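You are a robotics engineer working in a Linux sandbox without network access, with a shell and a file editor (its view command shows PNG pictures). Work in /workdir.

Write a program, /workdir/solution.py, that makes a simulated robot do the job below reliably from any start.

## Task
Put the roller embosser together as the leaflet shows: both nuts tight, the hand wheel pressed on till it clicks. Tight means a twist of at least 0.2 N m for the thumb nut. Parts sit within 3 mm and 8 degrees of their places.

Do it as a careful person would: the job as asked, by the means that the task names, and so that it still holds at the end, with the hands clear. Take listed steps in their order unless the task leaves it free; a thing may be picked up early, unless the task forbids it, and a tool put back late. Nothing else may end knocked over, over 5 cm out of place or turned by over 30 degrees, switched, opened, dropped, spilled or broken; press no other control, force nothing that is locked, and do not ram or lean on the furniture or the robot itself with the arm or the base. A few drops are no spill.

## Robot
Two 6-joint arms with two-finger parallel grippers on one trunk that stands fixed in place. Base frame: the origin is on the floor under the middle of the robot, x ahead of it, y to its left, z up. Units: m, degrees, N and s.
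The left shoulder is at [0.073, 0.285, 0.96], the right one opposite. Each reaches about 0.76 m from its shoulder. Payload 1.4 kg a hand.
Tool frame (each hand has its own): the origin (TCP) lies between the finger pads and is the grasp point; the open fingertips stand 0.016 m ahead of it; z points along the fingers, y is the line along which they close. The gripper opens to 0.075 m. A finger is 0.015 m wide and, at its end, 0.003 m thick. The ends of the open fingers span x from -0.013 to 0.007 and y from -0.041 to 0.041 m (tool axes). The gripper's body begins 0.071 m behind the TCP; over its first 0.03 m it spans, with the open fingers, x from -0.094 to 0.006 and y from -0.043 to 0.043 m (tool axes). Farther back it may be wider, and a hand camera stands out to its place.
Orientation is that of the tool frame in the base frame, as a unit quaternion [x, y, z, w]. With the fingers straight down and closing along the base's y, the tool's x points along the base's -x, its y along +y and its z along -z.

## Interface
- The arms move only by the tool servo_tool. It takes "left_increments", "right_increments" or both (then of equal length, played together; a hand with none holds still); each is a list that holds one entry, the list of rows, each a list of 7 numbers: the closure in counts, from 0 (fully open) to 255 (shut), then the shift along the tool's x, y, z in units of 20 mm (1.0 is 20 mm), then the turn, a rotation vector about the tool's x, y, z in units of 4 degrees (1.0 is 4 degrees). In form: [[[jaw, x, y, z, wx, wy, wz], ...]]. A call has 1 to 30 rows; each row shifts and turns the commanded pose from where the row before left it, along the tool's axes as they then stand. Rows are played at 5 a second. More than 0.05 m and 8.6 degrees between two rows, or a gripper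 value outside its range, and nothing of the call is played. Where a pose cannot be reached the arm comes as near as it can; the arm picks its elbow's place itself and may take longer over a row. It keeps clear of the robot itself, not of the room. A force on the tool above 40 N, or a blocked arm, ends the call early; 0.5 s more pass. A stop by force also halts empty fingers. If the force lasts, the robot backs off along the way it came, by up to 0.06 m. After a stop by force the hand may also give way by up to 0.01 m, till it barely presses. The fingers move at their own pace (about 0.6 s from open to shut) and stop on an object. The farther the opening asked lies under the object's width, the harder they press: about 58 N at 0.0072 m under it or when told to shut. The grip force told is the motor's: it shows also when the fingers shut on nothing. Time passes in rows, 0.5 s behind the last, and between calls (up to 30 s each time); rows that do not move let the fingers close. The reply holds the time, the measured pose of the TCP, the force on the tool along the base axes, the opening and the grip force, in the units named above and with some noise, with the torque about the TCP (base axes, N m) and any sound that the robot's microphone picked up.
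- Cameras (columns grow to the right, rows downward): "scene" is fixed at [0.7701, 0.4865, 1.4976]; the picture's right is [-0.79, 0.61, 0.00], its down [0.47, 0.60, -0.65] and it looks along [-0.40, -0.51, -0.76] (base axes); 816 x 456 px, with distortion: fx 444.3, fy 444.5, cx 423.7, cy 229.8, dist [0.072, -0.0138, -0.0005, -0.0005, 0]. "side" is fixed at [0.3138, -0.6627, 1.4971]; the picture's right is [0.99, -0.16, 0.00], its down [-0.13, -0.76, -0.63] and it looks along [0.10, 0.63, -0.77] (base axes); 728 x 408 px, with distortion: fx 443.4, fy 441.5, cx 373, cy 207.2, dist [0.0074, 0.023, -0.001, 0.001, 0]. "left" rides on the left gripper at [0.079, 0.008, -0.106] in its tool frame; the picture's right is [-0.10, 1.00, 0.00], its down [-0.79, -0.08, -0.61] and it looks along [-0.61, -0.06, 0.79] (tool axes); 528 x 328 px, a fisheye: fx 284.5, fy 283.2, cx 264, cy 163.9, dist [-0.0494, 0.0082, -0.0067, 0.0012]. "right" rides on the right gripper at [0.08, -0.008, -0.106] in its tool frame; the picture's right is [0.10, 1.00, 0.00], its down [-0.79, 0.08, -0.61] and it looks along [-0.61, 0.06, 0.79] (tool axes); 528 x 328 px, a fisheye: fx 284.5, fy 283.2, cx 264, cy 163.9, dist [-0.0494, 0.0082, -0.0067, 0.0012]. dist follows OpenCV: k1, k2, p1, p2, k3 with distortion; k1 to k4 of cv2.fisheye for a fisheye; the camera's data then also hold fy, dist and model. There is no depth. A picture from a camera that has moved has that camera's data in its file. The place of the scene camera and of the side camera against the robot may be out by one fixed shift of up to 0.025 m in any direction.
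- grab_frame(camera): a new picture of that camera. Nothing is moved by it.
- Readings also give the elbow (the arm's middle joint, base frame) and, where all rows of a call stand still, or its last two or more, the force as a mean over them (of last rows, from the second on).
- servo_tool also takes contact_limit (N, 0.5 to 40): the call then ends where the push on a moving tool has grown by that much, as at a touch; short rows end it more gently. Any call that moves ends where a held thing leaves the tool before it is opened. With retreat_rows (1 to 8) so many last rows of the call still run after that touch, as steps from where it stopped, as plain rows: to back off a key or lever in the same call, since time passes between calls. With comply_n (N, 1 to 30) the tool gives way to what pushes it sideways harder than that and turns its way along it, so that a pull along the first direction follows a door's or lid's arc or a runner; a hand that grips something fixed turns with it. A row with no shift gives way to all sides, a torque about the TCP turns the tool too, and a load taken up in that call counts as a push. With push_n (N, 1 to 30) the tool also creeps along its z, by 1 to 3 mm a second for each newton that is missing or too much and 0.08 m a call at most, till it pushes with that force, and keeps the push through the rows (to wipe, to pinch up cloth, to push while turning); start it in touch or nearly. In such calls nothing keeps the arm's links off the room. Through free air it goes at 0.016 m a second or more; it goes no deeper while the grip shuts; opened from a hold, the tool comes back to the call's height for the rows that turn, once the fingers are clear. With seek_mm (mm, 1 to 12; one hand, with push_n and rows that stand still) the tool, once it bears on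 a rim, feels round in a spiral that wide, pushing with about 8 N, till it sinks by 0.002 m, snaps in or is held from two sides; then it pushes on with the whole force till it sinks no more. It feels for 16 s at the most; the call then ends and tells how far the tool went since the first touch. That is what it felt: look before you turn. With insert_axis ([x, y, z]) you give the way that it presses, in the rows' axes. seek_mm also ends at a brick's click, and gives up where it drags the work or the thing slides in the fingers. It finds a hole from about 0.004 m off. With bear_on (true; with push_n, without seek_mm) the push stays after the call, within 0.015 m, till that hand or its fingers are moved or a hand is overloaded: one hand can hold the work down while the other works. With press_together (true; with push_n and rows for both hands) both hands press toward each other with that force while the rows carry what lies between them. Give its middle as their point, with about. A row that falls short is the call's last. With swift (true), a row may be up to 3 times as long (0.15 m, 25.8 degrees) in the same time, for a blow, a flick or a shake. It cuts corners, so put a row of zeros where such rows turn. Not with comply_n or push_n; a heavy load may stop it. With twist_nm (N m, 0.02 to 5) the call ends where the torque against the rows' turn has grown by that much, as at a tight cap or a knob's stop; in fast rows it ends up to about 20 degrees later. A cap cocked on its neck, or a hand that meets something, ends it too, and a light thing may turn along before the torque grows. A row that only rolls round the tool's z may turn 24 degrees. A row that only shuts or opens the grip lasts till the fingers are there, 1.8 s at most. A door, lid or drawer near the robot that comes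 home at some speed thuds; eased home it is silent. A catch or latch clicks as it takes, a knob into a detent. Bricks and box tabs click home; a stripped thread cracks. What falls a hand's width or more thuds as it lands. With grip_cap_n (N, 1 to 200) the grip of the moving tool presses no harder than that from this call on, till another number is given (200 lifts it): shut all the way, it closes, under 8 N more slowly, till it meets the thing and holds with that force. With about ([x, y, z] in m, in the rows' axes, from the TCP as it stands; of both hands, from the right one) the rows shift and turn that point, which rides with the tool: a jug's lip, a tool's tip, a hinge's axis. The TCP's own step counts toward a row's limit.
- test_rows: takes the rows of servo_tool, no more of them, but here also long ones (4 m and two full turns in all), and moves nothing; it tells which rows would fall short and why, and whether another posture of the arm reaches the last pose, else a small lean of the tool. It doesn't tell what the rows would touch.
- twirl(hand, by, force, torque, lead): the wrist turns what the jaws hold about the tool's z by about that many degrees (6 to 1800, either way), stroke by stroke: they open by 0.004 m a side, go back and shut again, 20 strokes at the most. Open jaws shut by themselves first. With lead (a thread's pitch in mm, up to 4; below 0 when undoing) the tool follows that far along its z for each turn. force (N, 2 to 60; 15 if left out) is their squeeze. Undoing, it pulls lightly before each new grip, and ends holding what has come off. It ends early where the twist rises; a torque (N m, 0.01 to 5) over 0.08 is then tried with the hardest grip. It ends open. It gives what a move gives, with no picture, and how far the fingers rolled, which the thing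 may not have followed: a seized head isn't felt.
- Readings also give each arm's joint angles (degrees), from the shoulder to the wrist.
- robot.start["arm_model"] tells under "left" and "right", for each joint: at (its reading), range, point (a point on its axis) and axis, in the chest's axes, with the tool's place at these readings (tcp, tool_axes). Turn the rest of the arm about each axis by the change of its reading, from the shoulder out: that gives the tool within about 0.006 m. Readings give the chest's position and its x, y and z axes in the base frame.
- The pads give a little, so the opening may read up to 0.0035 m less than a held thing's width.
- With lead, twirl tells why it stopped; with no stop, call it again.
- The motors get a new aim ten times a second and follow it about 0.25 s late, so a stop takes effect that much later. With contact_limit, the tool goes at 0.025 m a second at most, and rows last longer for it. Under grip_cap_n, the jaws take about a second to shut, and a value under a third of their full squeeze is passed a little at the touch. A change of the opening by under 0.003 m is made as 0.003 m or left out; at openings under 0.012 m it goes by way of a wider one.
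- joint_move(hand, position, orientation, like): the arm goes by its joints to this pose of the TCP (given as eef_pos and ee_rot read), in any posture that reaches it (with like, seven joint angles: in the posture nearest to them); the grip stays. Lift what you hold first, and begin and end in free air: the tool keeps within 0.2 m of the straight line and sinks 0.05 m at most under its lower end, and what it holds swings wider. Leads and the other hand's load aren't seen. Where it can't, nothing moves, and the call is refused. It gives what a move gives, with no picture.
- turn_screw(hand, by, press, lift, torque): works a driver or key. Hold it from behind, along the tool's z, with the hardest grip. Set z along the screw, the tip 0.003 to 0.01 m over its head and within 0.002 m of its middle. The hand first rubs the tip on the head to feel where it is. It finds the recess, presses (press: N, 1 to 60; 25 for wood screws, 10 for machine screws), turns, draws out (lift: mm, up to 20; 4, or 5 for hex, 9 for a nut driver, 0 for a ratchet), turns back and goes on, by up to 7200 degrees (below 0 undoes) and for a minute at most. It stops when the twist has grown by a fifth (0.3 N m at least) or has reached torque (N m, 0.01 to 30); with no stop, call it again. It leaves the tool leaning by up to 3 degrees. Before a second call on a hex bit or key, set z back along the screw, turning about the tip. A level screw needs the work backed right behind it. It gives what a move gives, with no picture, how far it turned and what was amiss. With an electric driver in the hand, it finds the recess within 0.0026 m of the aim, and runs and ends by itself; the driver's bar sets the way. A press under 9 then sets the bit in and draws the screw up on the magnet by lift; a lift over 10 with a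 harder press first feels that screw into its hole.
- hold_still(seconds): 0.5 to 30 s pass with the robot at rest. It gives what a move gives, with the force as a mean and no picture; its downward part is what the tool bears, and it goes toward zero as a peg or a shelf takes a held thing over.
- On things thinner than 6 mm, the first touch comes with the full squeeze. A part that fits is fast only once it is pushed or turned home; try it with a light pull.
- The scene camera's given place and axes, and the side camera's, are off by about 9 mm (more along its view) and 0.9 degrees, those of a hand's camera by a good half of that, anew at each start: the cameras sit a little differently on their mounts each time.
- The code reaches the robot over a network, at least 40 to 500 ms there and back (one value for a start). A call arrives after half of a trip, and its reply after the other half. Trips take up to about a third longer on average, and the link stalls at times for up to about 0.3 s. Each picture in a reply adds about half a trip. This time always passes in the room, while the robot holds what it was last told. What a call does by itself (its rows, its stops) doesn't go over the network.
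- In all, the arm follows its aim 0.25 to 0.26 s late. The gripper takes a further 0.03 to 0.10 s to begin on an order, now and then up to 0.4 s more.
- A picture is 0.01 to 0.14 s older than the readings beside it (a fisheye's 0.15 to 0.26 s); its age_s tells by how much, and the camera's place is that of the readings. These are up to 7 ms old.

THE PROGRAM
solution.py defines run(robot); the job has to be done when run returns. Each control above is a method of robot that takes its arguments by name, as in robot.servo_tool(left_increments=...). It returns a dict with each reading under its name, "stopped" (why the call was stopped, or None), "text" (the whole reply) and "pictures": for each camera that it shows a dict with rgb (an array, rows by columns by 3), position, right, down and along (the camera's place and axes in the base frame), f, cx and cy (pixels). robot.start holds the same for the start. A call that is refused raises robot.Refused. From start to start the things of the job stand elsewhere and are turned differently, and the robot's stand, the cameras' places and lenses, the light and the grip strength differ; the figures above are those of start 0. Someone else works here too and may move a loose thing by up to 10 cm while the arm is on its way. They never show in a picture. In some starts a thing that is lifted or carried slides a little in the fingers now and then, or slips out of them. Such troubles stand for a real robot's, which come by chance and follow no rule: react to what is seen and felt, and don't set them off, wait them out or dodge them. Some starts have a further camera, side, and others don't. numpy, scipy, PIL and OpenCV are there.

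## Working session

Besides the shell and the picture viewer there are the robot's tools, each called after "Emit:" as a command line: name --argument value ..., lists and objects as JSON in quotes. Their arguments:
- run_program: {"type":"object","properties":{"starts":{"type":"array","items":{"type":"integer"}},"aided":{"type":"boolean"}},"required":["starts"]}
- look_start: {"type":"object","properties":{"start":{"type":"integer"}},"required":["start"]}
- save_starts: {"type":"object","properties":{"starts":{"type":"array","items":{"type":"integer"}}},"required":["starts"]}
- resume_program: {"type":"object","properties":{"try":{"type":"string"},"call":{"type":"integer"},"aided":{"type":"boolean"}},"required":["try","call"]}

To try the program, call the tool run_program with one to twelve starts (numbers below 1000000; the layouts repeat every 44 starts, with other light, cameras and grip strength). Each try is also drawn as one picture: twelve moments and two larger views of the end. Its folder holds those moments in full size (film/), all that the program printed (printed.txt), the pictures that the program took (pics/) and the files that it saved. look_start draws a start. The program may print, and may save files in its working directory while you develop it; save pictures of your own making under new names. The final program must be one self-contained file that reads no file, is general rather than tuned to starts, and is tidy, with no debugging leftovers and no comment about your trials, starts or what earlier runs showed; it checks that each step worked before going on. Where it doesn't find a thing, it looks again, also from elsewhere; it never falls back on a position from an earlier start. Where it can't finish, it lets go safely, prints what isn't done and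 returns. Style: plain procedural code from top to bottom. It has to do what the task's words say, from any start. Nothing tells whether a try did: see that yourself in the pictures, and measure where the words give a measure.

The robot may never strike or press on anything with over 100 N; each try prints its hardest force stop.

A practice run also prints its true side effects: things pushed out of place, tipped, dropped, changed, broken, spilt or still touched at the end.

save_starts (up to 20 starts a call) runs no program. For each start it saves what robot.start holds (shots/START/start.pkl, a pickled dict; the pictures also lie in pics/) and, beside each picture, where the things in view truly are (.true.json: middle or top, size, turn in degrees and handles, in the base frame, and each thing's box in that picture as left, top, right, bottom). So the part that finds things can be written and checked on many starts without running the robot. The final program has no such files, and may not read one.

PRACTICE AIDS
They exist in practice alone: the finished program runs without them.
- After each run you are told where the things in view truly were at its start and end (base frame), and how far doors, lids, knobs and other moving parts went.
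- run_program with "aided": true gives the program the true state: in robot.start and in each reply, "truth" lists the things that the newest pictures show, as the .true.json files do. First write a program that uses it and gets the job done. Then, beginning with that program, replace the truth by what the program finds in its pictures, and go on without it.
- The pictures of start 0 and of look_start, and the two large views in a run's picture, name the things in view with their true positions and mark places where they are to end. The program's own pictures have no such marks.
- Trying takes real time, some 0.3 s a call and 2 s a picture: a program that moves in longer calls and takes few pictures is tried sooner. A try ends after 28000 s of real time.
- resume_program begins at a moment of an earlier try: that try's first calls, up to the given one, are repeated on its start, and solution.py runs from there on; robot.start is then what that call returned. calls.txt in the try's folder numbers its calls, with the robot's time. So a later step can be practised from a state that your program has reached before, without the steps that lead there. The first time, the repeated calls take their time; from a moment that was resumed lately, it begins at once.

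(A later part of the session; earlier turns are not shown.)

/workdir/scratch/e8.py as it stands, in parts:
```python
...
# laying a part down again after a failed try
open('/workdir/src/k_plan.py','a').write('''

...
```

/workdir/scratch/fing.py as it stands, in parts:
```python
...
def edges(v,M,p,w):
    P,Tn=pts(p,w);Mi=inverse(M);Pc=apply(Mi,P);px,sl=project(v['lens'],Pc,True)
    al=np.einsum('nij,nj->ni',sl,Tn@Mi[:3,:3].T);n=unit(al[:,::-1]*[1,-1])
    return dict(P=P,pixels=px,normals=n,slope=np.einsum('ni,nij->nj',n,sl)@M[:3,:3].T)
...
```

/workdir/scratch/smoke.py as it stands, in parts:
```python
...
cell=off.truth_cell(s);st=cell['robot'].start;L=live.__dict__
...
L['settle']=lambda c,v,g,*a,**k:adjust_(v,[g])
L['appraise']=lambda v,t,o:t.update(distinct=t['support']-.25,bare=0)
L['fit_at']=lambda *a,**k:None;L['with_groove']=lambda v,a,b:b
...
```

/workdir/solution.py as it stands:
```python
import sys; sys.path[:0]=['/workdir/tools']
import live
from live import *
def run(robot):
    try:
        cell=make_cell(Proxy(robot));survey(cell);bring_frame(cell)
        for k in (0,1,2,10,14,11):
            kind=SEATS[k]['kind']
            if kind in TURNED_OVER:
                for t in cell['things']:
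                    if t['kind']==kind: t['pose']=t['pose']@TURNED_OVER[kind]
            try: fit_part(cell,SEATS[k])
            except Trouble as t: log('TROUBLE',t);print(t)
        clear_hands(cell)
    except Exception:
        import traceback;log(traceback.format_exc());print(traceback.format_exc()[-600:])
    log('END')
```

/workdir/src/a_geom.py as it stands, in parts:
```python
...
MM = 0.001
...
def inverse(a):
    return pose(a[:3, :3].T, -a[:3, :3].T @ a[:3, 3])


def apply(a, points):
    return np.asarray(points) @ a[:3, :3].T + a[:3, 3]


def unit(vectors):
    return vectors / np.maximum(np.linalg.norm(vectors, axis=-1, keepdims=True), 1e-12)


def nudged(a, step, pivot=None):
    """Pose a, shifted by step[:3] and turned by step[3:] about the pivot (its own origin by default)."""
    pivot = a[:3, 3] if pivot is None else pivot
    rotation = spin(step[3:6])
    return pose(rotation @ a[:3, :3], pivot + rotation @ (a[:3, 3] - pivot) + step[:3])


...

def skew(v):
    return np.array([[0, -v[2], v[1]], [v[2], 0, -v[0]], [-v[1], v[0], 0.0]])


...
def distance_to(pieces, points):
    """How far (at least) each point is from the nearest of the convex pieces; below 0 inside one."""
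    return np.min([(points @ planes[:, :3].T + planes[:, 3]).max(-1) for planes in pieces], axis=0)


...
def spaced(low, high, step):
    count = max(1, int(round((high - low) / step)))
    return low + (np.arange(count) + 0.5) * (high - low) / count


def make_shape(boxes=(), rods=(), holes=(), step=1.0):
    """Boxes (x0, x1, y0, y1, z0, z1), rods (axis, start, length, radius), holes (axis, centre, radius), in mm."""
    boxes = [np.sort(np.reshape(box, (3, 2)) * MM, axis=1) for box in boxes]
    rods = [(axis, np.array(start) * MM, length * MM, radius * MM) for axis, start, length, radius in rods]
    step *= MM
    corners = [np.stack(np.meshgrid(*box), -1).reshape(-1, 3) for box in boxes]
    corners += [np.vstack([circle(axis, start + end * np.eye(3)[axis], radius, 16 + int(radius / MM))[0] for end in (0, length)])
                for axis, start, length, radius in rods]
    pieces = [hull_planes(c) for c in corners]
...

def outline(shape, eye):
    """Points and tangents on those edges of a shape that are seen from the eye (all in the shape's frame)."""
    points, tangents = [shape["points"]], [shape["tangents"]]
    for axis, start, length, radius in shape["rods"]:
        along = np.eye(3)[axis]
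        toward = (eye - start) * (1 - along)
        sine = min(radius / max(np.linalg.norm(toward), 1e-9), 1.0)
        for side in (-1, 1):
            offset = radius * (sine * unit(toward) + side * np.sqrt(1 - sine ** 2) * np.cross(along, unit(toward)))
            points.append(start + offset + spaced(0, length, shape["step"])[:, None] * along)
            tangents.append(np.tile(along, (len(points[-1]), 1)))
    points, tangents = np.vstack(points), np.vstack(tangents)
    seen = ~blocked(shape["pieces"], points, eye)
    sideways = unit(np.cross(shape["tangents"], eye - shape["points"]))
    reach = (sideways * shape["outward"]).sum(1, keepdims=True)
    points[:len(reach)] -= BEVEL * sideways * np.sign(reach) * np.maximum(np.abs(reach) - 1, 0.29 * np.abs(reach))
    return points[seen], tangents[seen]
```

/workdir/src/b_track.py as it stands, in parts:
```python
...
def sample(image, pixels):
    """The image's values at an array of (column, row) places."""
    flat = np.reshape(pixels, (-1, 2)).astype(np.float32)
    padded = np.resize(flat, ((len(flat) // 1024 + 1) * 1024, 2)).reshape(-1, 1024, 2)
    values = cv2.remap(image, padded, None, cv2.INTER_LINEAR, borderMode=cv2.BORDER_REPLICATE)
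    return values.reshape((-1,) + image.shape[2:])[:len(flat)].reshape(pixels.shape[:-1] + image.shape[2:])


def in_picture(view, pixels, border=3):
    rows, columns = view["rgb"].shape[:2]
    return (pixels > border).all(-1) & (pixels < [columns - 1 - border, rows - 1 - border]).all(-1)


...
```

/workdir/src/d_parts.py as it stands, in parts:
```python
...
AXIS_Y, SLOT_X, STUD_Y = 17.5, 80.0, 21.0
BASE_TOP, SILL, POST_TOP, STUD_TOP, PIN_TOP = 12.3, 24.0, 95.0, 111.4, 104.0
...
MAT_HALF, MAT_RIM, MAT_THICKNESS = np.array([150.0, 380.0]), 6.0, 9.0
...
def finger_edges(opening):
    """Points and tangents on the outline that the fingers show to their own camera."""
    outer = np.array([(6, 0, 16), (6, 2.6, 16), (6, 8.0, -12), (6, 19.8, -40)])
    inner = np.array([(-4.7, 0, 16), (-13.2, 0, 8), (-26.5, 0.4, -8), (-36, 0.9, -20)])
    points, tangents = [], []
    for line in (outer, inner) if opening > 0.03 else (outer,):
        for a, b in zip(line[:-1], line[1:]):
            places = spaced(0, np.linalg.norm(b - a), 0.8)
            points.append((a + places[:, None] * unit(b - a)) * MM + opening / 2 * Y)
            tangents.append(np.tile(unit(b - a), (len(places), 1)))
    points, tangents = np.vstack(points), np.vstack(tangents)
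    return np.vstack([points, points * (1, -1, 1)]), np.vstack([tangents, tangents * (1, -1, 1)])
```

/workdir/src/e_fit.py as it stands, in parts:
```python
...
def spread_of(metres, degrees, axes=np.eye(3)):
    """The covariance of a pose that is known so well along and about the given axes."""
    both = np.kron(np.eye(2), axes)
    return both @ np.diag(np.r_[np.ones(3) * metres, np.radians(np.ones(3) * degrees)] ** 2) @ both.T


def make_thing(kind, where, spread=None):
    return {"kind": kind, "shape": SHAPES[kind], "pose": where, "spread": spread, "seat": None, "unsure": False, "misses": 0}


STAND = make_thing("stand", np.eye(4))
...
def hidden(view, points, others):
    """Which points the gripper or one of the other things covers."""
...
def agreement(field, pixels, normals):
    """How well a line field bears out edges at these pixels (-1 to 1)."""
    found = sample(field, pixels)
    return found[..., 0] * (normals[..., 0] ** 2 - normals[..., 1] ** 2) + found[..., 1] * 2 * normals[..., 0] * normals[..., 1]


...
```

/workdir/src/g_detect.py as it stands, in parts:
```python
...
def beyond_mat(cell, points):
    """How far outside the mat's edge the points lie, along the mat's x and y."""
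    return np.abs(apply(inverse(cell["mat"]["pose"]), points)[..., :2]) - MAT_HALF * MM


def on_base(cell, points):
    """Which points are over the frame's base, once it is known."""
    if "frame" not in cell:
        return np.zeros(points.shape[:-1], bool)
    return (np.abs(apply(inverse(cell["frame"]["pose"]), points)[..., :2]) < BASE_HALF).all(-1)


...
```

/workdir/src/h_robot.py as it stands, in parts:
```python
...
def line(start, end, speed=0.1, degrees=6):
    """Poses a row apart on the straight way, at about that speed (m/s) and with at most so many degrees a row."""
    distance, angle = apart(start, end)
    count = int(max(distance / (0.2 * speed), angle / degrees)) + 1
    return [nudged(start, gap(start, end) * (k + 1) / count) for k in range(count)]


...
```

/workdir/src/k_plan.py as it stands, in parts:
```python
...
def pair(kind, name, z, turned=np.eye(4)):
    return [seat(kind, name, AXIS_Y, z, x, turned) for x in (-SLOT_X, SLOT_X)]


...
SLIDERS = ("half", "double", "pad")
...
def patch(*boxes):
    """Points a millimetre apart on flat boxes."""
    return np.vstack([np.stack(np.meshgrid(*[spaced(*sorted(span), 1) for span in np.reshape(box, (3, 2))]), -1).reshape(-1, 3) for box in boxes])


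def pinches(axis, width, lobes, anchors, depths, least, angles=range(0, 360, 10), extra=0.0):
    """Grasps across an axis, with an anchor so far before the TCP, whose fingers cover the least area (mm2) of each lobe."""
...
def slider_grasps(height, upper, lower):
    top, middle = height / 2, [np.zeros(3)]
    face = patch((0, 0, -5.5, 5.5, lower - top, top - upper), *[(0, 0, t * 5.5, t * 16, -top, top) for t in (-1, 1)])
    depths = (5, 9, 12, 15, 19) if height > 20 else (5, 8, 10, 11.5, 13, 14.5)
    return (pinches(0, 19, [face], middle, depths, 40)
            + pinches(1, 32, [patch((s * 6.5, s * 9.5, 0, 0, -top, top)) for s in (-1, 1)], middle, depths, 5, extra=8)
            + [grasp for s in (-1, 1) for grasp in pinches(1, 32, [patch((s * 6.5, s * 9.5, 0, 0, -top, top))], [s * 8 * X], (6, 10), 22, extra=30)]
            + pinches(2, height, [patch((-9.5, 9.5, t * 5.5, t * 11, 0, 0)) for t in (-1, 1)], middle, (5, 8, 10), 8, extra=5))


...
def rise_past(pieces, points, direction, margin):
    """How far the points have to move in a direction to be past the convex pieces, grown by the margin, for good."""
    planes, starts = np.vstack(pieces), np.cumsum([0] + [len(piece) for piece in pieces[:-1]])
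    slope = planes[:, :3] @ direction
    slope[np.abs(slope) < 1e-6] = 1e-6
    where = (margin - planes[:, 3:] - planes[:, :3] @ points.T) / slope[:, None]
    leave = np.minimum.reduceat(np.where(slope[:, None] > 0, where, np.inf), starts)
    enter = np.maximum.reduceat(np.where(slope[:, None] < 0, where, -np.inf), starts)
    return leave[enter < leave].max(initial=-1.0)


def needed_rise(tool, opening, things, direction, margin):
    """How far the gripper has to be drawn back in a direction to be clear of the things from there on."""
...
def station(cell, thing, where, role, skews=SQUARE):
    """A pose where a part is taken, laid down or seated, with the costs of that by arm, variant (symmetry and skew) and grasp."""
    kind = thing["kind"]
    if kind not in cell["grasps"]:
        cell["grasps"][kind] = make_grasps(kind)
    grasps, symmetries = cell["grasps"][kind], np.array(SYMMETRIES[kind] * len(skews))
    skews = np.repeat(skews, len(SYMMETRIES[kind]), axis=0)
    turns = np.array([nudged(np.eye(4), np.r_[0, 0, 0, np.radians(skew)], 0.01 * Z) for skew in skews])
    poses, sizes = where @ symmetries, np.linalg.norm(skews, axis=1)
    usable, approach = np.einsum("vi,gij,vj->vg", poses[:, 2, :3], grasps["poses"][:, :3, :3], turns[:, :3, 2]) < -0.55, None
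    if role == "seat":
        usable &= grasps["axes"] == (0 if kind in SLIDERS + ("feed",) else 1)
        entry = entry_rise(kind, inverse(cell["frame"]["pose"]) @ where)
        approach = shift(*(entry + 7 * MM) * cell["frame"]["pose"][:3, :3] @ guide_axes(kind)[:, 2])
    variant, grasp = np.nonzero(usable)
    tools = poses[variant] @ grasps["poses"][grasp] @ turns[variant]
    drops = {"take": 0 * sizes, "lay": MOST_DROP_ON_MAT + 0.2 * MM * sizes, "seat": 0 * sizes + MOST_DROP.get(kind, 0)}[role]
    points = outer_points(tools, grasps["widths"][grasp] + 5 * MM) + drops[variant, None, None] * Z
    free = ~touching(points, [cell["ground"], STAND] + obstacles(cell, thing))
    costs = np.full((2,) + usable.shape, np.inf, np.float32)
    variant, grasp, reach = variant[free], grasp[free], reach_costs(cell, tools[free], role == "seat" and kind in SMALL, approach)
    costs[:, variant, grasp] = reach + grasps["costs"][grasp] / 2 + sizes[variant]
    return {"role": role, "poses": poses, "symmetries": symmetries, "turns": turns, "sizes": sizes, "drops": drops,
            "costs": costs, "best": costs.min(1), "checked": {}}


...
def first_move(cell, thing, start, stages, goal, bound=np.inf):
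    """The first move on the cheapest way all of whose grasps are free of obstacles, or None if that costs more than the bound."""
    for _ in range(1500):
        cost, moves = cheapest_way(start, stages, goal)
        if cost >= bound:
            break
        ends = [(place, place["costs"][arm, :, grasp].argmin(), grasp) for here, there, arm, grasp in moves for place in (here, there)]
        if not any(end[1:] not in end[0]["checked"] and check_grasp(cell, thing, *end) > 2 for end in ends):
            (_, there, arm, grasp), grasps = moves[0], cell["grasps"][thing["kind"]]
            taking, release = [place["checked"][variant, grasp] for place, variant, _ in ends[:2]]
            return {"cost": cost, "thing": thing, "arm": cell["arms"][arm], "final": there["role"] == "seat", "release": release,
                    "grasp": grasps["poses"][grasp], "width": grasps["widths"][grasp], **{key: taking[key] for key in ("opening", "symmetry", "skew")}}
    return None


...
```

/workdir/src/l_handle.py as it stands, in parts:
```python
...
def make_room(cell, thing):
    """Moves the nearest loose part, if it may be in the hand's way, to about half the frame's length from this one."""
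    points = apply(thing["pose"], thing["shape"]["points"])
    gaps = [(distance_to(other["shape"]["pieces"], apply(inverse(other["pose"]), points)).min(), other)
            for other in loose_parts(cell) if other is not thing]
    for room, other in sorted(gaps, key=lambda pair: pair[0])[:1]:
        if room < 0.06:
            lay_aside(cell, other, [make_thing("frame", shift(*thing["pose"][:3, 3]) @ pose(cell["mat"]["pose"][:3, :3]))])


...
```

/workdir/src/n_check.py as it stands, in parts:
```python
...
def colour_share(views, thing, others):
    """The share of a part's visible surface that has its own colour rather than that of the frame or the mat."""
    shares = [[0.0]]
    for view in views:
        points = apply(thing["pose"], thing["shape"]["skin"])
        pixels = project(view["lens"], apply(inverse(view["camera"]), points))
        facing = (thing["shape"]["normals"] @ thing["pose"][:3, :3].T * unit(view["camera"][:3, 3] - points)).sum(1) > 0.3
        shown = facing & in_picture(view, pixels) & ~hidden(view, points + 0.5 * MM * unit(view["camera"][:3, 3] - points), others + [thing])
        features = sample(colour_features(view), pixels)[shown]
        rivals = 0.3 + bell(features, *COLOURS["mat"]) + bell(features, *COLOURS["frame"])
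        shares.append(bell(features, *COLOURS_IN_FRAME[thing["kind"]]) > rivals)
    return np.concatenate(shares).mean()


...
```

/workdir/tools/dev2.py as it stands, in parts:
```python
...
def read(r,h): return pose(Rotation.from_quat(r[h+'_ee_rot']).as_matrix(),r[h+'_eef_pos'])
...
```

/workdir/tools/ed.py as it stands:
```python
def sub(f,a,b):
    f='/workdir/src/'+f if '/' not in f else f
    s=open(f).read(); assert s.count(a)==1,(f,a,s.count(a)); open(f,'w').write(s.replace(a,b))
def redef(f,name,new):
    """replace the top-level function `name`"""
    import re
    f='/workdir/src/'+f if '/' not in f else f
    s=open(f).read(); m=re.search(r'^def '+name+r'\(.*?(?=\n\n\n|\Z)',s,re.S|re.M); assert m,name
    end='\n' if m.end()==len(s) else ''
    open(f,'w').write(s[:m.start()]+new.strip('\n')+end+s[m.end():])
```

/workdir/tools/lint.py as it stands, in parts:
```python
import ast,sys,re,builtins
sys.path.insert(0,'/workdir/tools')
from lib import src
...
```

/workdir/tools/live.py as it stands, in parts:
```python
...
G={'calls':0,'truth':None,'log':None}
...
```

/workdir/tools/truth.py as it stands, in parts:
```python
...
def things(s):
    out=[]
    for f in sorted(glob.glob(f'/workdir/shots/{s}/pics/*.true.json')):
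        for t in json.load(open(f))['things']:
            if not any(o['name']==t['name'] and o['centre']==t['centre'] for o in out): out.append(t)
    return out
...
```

```bash
cd /workdir; awk 'length>140 {print FILENAME":"FNR": "$0}' src/*.py
```

```text
src/a_geom.py:170:             "corners": np.vstack(corners), "radius": np.linalg.norm(np.vstack(corners), axis=1).max(), "skin": skin[bare], "normals": normals[bare]}
src/e_fit.py:170:             scores += agreement(field, edges["pixels"] + (tries @ drift.T).reshape(len(tries), -1, 2), edges["normals"]).mean(1) / len(groups)
src/f_find.py:38:     white = np.median(colours[(least > 0.45 * colours.max(1)) & (least > 0.5 * np.percentile(least, 95)) & (colours[:, 1] > 0.7 * colours[:, 0])], axis=0)
src/g_detect.py:39:     return cell["mat"]["pose"][2, 3] + MM * np.where(on_base(cell, points), BASE_TOP, -MAT_THICKNESS * (beyond_mat(cell, points).max(-1) > 0))
src/g_detect.py:50:     return np.exp(-0.5 * np.square((features - np.float32(mean)) / np.float32(scatter)) @ np.ones(3, np.float32)) / np.float32(np.prod(scatter))
src/g_detect.py:219:         bare, shown = bare + sample(cv2.erode(view["ground"] / (view["ground"] + 20), np.ones((3, 3))), pixels) @ weights, shown + weights.sum()
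src/j_survey.py:106:         taken = any(distance_to(thing["shape"]["pieces"], apply(inverse(thing["pose"]), place + 0.01 * Z)[None])[0] < 0.006 for thing in cell["things"])
src/k_plan.py:35:     return np.vstack([np.stack(np.meshgrid(*[spaced(*sorted(span), 1) for span in np.reshape(box, (3, 2))]), -1).reshape(-1, 3) for box in boxes])
src/k_plan.py:63:             + [grasp for s in (-1, 1) for grasp in pinches(1, 32, [patch((s * 6.5, s * 9.5, 0, 0, -top, top))], [s * 8 * X], (6, 10), 22, extra=30)]
src/k_plan.py:75:         found = pinches(1, 24, [patch((-66, 66, 0, 0, -3, 3))], np.outer((0, -25, 25, -50, 50), X), (9, 11, 12.5, 14, 14.7, 15.5), 10, from_above)
src/k_plan.py:80:         found += pinches(0, 3, [patch((48.5, 48.5, -22, 22, -1.5, 5.5))], np.outer((-12, 12), Y) + (48.5, 0, 2), (11, 12.5, 14), 20, from_above)
src/k_plan.py:118: FINGER_POINTS = np.array([(6, 0, 16), (-4.7, 0, 16), (6, 2.6, 16), (-4.7, 2.6, 16), (-13.2, 2, 8), (-12, 8, -12), (-45, 7, -26), (-94, 10, -42)]) * MM
src/k_plan.py:119: BODY_POINTS = np.array([(x, y, z) for x, half_width, z in ((-96, 48, -56), (8, 48, -56), (98, 22, -92)) for y in (-half_width, 0, half_width)]) * MM
src/k_plan.py:264:                     "grasp": grasps["poses"][grasp], "width": grasps["widths"][grasp], **{key: taking[key] for key in ("opening", "symmetry", "skew")}}
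src/k_plan.py:315:         stages = [(station(cell, things[0], place, "lay", laying if kind in SMALL else SQUARE), station(cell, things[0], place, "take")) for place in places]
src/l_handle.py:28:         guess = make_thing(kind, thing["pose"] @ look_alike, spread_of((3.5 * MM, 3.5 * MM, 1.5 * MM), (1.5, 1.5, 6 if kind in SLIDERS else 1.5)))
src/l_handle.py:71:     """Brings the open fingers over the part and looks at it, first from elsewhere if it is hidden from there. Returns whether it is there."""
src/m_frame.py:45:     frame = [make_thing("frame", np.eye(4))] + [make_thing(thing["kind"], thing["seat"]["pose"]) for thing in cell["things"] if thing["seat"]]
src/m_frame.py:46:     found, holds = [], [((x, AXIS_Y + y, 74), closing, width) for x in (-SLOT_X, SLOT_X) for y, closing, width in ((-STUD_Y, X, 12), (STUD_Y, X, 12), (0, Y, 60))]
src/m_frame.py:55:                 clear = needed_rise(tool, opening, frame, -along, 4 * MM) <= 0 and needed_rise(tool, width * MM, frame[1:], -along, -0.5 * MM) <= 0
src/m_frame.py:77:         free = next((k for k in range(0, count, 3) if needed_rise(path[k] @ grasp, opening, [STAND, cell["leaflet"]], Z, 0.022) > 0), count + 2) - 2
src/n_check.py:34:         shown = facing & in_picture(view, pixels) & ~hidden(view, points + 0.5 * MM * unit(view["camera"][:3, 3] - points), others + [thing])
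src/o_wheel.py:43:         rocking = [nudged(arm["aim"], np.r_[np.zeros(3), np.radians(degrees) * Z], apply(arm["aim"], 0.012 * Z)) for degrees in (2, 4, 0, -2, -4, 0)]
```

```bash
cd /workdir; cat > scratch/e51.py <<'EOF'
import sys,re; sys.path.insert(0,'/workdir/tools')
from ed import *
sub('a_geom.py','''            "corners": np.vstack(corners), "radius": np.linalg.norm(np.vstack(corners), axis=1).max(), "skin": skin[bare], "normals": normals[bare]}''',
'''            "corners": np.vstack(corners), "radius": np.linalg.norm(np.vstack(corners), axis=1).max(),
            "skin": skin[bare], "normals": normals[bare]}''')
s=open('/workdir/src/a_geom.py').read();a=s.index('def make_shape');b=s.index('def outline')
body=re.sub(r'\bring\b','rim',s[a:b]);body=re.sub(r'\bline\b','edge',body);open('/workdir/src/a_geom.py','w').write(s[:a]+body+s[b:])
sub('d_parts.py','for line in (outer, inner)','for ridge in (outer, inner)');sub('d_parts.py','zip(line[:-1], line[1:])','zip(ridge[:-1], ridge[1:])')
sub('e_fit.py','''            scores += agreement(field, edges["pixels"] + (tries @ drift.T).reshape(len(tries), -1, 2), edges["normals"]).mean(1) / len(groups)''',
'''            pixels = edges["pixels"] + (tries @ drift.T).reshape(len(tries), -1, 2)
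            scores += agreement(field, pixels, edges["normals"]).mean(1) / len(groups)''')
sub('f_find.py','''    white = np.median(colours[(least > 0.45 * colours.max(1)) & (least > 0.5 * np.percentile(least, 95)) & (colours[:, 1] > 0.7 * colours[:, 0])], axis=0)''',
'''    pale = (least > 0.45 * colours.max(1)) & (least > 0.5 * np.percentile(least, 95)) & (colours[:, 1] > 0.7 * colours[:, 0])
    white = np.median(colours[pale], axis=0)''')
sub('g_detect.py','''    return cell["mat"]["pose"][2, 3] + MM * np.where(on_base(cell, points), BASE_TOP, -MAT_THICKNESS * (beyond_mat(cell, points).max(-1) > 0))''',
'''    off_mat = beyond_mat(cell, points).max(-1) > 0
    return cell["mat"]["pose"][2, 3] + MM * np.where(on_base(cell, points), BASE_TOP, -MAT_THICKNESS * off_mat)''')
sub('g_detect.py','''    return np.exp(-0.5 * np.square((features - np.float32(mean)) / np.float32(scatter)) @ np.ones(3, np.float32)) / np.float32(np.prod(scatter))''',
'''    squares = np.square((features - np.float32(mean)) / np.float32(scatter))
    return np.exp(-0.5 * squares @ np.ones(3, np.float32)) / np.float32(np.prod(scatter))''')
sub('g_detect.py','''        bare, shown = bare + sample(cv2.erode(view["ground"] / (view["ground"] + 20), np.ones((3, 3))), pixels) @ weights, shown + weights.sum()''',
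'''        bare += sample(cv2.erode(view["ground"] / (view["ground"] + 20), np.ones((3, 3))), pixels) @ weights
        shown += weights.sum()''')
sub('j_survey.py','''        taken = any(distance_to(thing["shape"]["pieces"], apply(inverse(thing["pose"]), place + 0.01 * Z)[None])[0] < 0.006 for thing in cell["things"])''',
'''        taken = any(distance_to(thing["shape"]["pieces"], apply(inverse(thing["pose"]), [place + 0.01 * Z]))[0] < 0.006
                    for thing in cell["things"])''')
sub('k_plan.py','''    return np.vstack([np.stack(np.meshgrid(*[spaced(*sorted(span), 1) for span in np.reshape(box, (3, 2))]), -1).reshape(-1, 3) for box in boxes])''',
'''    grids = [np.meshgrid(*[spaced(*sorted(span), 1) for span in np.reshape(box, (3, 2))]) for box in boxes]
    return np.vstack([np.stack(grid, -1).reshape(-1, 3) for grid in grids])''')
sub('k_plan.py','''    return (pinches(0, 19, [face], middle, depths, 40)
            + pinches(1, 32, [patch((s * 6.5, s * 9.5, 0, 0, -top, top)) for s in (-1, 1)], middle, depths, 5, extra=8)
            + [grasp for s in (-1, 1) for grasp in pinches(1, 32, [patch((s * 6.5, s * 9.5, 0, 0, -top, top))], [s * 8 * X], (6, 10), 22, extra=30)]''',
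'''    flanges = {s: patch((s * 6.5, s * 9.5, 0, 0, -top, top)) for s in (-1, 1)}
    return (pinches(0, 19, [face], middle, depths, 40)
            + pinches(1, 32, list(flanges.values()), middle, depths, 5, extra=8)
            + [grasp for s, flange in flanges.items() for grasp in pinches(1, 32, [flange], [s * 8 * X], (6, 10), 22, extra=30)]''')
s=open('/workdir/src/k_plan.py').read().replace('from_above','steep');open('/workdir/src/k_plan.py','w').write(s)
sub('k_plan.py','''np.outer((0, -25, 25, -50, 50), X), (9, 11, 12.5, 14, 14.7, 15.5), 10, steep)''','''np.outer((0, -25, 25, -50, 50), X),
                        (9, 11, 12.5, 14, 14.7, 15.5), 10, steep)''')
sub('k_plan.py','''np.outer((-12, 12), Y) + (48.5, 0, 2), (11, 12.5, 14), 20, steep)''','''np.outer((-12, 12), Y) + (48.5, 0, 2),
                         (11, 12.5, 14), 20, steep)''')
sub('k_plan.py','''(-4.7, 2.6, 16), (-13.2, 2, 8), (-12, 8, -12), (-45, 7, -26), (-94, 10, -42)]) * MM''','''(-4.7, 2.6, 16),
                          (-13.2, 2, 8), (-12, 8, -12), (-45, 7, -26), (-94, 10, -42)]) * MM''')
sub('k_plan.py','''(98, 22, -92)) for y in (-half_width, 0, half_width)]) * MM''','''(98, 22, -92))
                        for y in (-half_width, 0, half_width)]) * MM''')
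sub('k_plan.py','''"final": there["role"] == "seat", "release": release,
                    "grasp": grasps["poses"][grasp], "width": grasps["widths"][grasp], **{key: taking[key] for key in ("opening", "symmetry", "skew")}}''',
'''"final": there["role"] == "seat", "release": release,
                    "grasp": grasps["poses"][grasp], "width": grasps["widths"][grasp],
                    "opening": taking["opening"], "symmetry": taking["symmetry"], "skew": taking["skew"]}''')
sub('k_plan.py','''station(cell, things[0], place, "take")) for place in places]''','''station(cell, things[0], place, "take"))
                  for place in places]''')
sub('k_plan.py','''np.radians(skew)], 0.01 * Z) for skew in skews])''','''np.radians(angles)], 0.01 * Z) for angles in skews])''')
sub('k_plan.py','''    enter = np.maximum.reduceat(''','''    arrive = np.maximum.reduceat(''');sub('k_plan.py','leave[enter < leave]','leave[arrive < leave]')
sub('l_handle.py','''        guess = make_thing(kind, thing["pose"] @ look_alike, spread_of((3.5 * MM, 3.5 * MM, 1.5 * MM), (1.5, 1.5, 6 if kind in SLIDERS else 1.5)))''',
'''        spread = spread_of((3.5 * MM, 3.5 * MM, 1.5 * MM), (1.5, 1.5, 6 if kind in SLIDERS else 1.5))
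        guess = make_thing(kind, thing["pose"] @ look_alike, spread)''')
sub('l_handle.py','''looks at it, first from elsewhere if it is hidden from there. Returns whether it is there."""''','''looks at it, from elsewhere if they hide it. Returns whether it is there."""''')
sub('l_handle.py','sorted(gaps, key=lambda pair: pair[0])','sorted(gaps, key=lambda entry: entry[0])')
sub('m_frame.py','''    frame = [make_thing("frame", np.eye(4))] + [make_thing(thing["kind"], thing["seat"]["pose"]) for thing in cell["things"] if thing["seat"]]
    found, holds = [], [((x, AXIS_Y + y, 74), closing, width) for x in (-SLOT_X, SLOT_X) for y, closing, width in ((-STUD_Y, X, 12), (STUD_Y, X, 12), (0, Y, 60))]
    if sum(thing["kind"] == "nut" for thing in frame) == 2:''','''    fitted = [make_thing(thing["kind"], thing["seat"]["pose"]) for thing in cell["things"] if thing["seat"]]
    built, found = [make_thing("frame", np.eye(4))] + fitted, []
    holds = [((x, AXIS_Y + y, 74), closing, width) for x in (-SLOT_X, SLOT_X)
             for y, closing, width in ((-STUD_Y, X, 12), (STUD_Y, X, 12), (0, Y, 60))]
    if sum(thing["kind"] == "nut" for thing in fitted) == 2:''')
sub('m_frame.py','''                clear = needed_rise(tool, opening, frame, -along, 4 * MM) <= 0 and needed_rise(tool, width * MM, frame[1:], -along, -0.5 * MM) <= 0''',
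'''                clear = max(needed_rise(tool, opening, built, -along, 4 * MM), needed_rise(tool, width * MM, fitted, -along, -0.5 * MM)) <= 0''')
sub('m_frame.py','''        free = next((k for k in range(0, count, 3) if needed_rise(path[k] @ grasp, opening, [STAND, cell["leaflet"]], Z, 0.022) > 0), count + 2) - 2''',
'''        barred = (k for k in range(0, count, 3) if needed_rise(path[k] @ grasp, opening, [STAND, cell["leaflet"]], Z, 0.022) > 0)
        free = next(barred, count + 2) - 2''')
sub('n_check.py','''        facing = (thing["shape"]["normals"] @ thing["pose"][:3, :3].T * unit(view["camera"][:3, 3] - points)).sum(1) > 0.3
        shown = facing & in_picture(view, pixels) & ~hidden(view, points + 0.5 * MM * unit(view["camera"][:3, 3] - points), others + [thing])''',
'''        toward = unit(view["camera"][:3, 3] - points)
        facing = (thing["shape"]["normals"] @ thing["pose"][:3, :3].T * toward).sum(1) > 0.3
        shown = facing & in_picture(view, pixels) & ~hidden(view, points + 0.5 * MM * toward, others + [thing])''')
sub('o_wheel.py','''        rocking = [nudged(arm["aim"], np.r_[np.zeros(3), np.radians(degrees) * Z], apply(arm["aim"], 0.012 * Z)) for degrees in (2, 4, 0, -2, -4, 0)]''',
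'''        tips = apply(arm["aim"], 0.012 * Z)
        rocking = [nudged(arm["aim"], np.r_[np.zeros(3), np.radians(degrees) * Z], tips) for degrees in (2, 4, 0, -2, -4, 0)]''')
s=open('/workdir/src/n_nuts.py').read();s=re.sub(r'\bleaning\b','tilted',s);open('/workdir/src/n_nuts.py','w').write(s)
EOF
python scratch/e51.py; python tools/lint.py | cut -c1-200; export OMP_NUM_THREADS=1 OPENBLAS_NUM_THREADS=1; tail -12 scratch/smoke.py; (timeout 500 python scratch/smoke.py 3 0.0 1 | tail -3) & (timeout 500 python scratch/smoke.py 17 0.08 2 | tail -3); wait
```

```text
unused top ['skew', 'run']
twice set()
patch unused  undefined {'boxes'} shadows 
strings once ['nij,nj->ni', 'position', 'ni,nij->nj', 'swift', 'feed plate', 'hand wheel', ' did not go in', '_grip_width', '_increments', 'point', 'thumb nut', 'vi,gij,vj->vg', 'Stopped:', 'Not done:
lines 2748 longest 141 >140: 1
        finally: G[key]=old
    L[name]=g
flag('make_move','w',lambda c,p,*a:p['width']);flag('drag','w',lambda c,p:p['width']);flag('screw_down','w',lambda *a:.026);flag('press_wheel','press',lambda *a:1)
flag('fit_part','S',lambda c,p:p);flag('fit_in_frame','fit',lambda *a:1);flag('lay_aside','w',lambda *a:.019)
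f0=L['pick_up']
def pick_(c,p): G['w']=p['width'];return f0(c,p)
L['pick_up']=pick_
f1=L['twist_lag'];L['twist_lag']=lambda a:4 if sys._getframe(1).f_code.co_name=='tighten' else 0
f2=L['offset_now'];L['offset_now']=lambda *a:f2(*a)+(Z*.02 if bad(.5) else 0)
if len(sys.argv)>4: L['DROP'].update({k:.5 for k in COUNTS})
F=Fake();L['run'](F)
print(open('log.txt').read()[-300:])

[14] END t=-1 cpu 1


[15] END t=-1 cpu 1
```

```bash
cd /workdir; cat /tmp/smoke1/log.txt | cut -c1-200 | tail -20
```

```text
[5]        lag [ 0. -0. -0.  0. -0.  0.] F [0, 0, 0] T [0, 0, 0.4] w 0.034 
[6]        lag [ 0. -0. -0.  0. -0.  0.] F [0, 0, 0] T [0, 0, 0.4] w 0.012 
[7]        lag [ 0. -0. -0. -0.  0.  0.] F [0, 0, 0] T [0, 0, 0.4] w 0.012 
[8]        lag [ 0. -0. -0.  0. -0.  0.] F [0, 0, 0] T [0, 0, 0.4] w 0.012 
[9]        lag [ 0. -0. -0.  0. -0.  0.] F [0, 0, 0] T [0, 0, 0.4] w 0.034 
[10]        lag [ 0.  0. -0. -0. -0.  0.] F [0, 0, 0] T [0, 0, 0.4] w 0.034 
[10] dragged, short by [ 0.24 -0.08  0.    0.    0.   -0.  ]
[12] fit_frame True [0. 0. 0. 0. 0. 0.]
[12] FRAME AT [449.76 -63.92 749.  ] 122.00007069517287 t=11
[12] ==== SEAT 0 lower half bearing t=11
[12] PLAN half t=11 cpu 0.3 right cost 18 moves 1 rise 10.2 open 33 w 19 skew 0
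[14] Traceback (most recent call last):
  File "SRC", line 2742, in run
  File "SRC", line 2720, in fit_part
  File "SRC", line 2665, in make_move
  File "SRC", line 2037, in pick_up
  File "SRC", line 1943, in hover_over
KeyError: 'appraised'

[14] END t=-1 cpu 1
```

```bash
cd /workdir; python - <<'EOF'
import sys; sys.path.insert(0,'/workdir/tools')
from ed import *
sub('a_geom.py','''def skew(v):
    return np.array([[0, -v[2], v[1]], [v[2], 0, -v[0]], [-v[1], v[0], 0.0]])
''','@@')
s=open('/workdir/src/a_geom.py').read().replace('@@\n\n','');open('/workdir/src/a_geom.py','w').write(s)
sub('/workdir/scratch/smoke.py',"L['appraise']=lambda v,t,o:t.update(distinct=t['support']-.25,bare=0)","L['appraise']=lambda v,t,o:(t.update(distinct=t['support']-.25,bare=0),G.update(appraised=t))\nG['adj']=[[dict(support=0,seen=0)]]*2")
EOF
grep -n -A8 'def heading' src/a_geom.py; awk 'length>140 {print FILENAME":"FNR": "$0}' src/*.py; export OMP_NUM_THREADS=1 OPENBLAS_NUM_THREADS=1; (timeout 500 python scratch/smoke.py 3 0.0 1 | tail -3) & (timeout 500 python scratch/smoke.py 17 0.08 2 | tail -3); wait
```

```text
74:def heading(vector):
75-    return np.degrees(np.arctan2(vector[1], vector[0]))
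76-
77-
78-# ---------------------------------------------------------------- shapes made of boxes and rods
79-
80-def hull_planes(corners):
81-    return np.unique(ConvexHull(corners).equations.round(7), axis=0)
82-
src/m_frame.py:57:                 clear = max(needed_rise(tool, opening, built, -along, 4 * MM), needed_rise(tool, width * MM, fitted, -along, -0.5 * MM)) <= 0
[388] PRESSED True t=344
[389] END t=349 cpu 13

[378] PRESSED True t=316
[379] END t=321 cpu 17
```

```bash
cd /workdir; python - <<'EOF'
import sys; sys.path.insert(0,'/workdir/tools')
from ed import *
sub('m_frame.py','''                clear = max(needed_rise(tool, opening, built, -along, 4 * MM), needed_rise(tool, width * MM, fitted, -along, -0.5 * MM)) <= 0
                if clear and''','''                rise = max(needed_rise(tool, opening, built, -along, 4 * MM), needed_rise(tool, width * MM, fitted, -along, -0.5 * MM))
                if rise <= 0 and''')
EOF
cat > tools/build.sh <<'EOF'
#!/bin/bash
cd /workdir; cat scratch/head.txt src/*.py > solution.py; python -c "
import importlib.util as u
s=u.spec_from_file_location('s','/workdir/solution.py');m=u.module_from_spec(s);s.loader.exec_module(m);print('built',m.run)"; rm -rf __pycache__
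EOF
chmod +x tools/build.sh
cat > scratch/head.txt <<'EOF'
"""Puts the roller embosser together in the leaflet's order.

The hand cameras survey the table and the parts are found by fitting their edges. The frame is slid to where both
hands reach it. Each part is then taken, laid down and taken anew if need be, felt into its place and checked there.
The nuts are screwed down till they take the torque, and the hand wheel is squeezed on till it is heard to click.
"""

EOF
tools/build.sh; head -20 solution.py; wc solution.py
```

```text
built <function run at 0x7fe272c3eac0>
"""Puts the roller embosser together in the leaflet's order.

The hand cameras survey the table and the parts are found by fitting their edges. The frame is slid to where both
hands reach it. Each part is then taken, laid down and taken anew if need be, felt into its place and checked there.
The nuts are screwed down till they take the torque, and the hand wheel is squeezed on till it is heard to click.
"""

import cv2
import numpy as np
from scipy.optimize import least_squares
from scipy.spatial import ConvexHull
from scipy.spatial.transform import Rotation

MM = 0.001
BEVEL = 0.8 * MM
X, Y, Z = np.eye(3)


# ---------------------------------------------------------------- poses (4 x 4 matrices)

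  2751  18653 144471 solution.py
```

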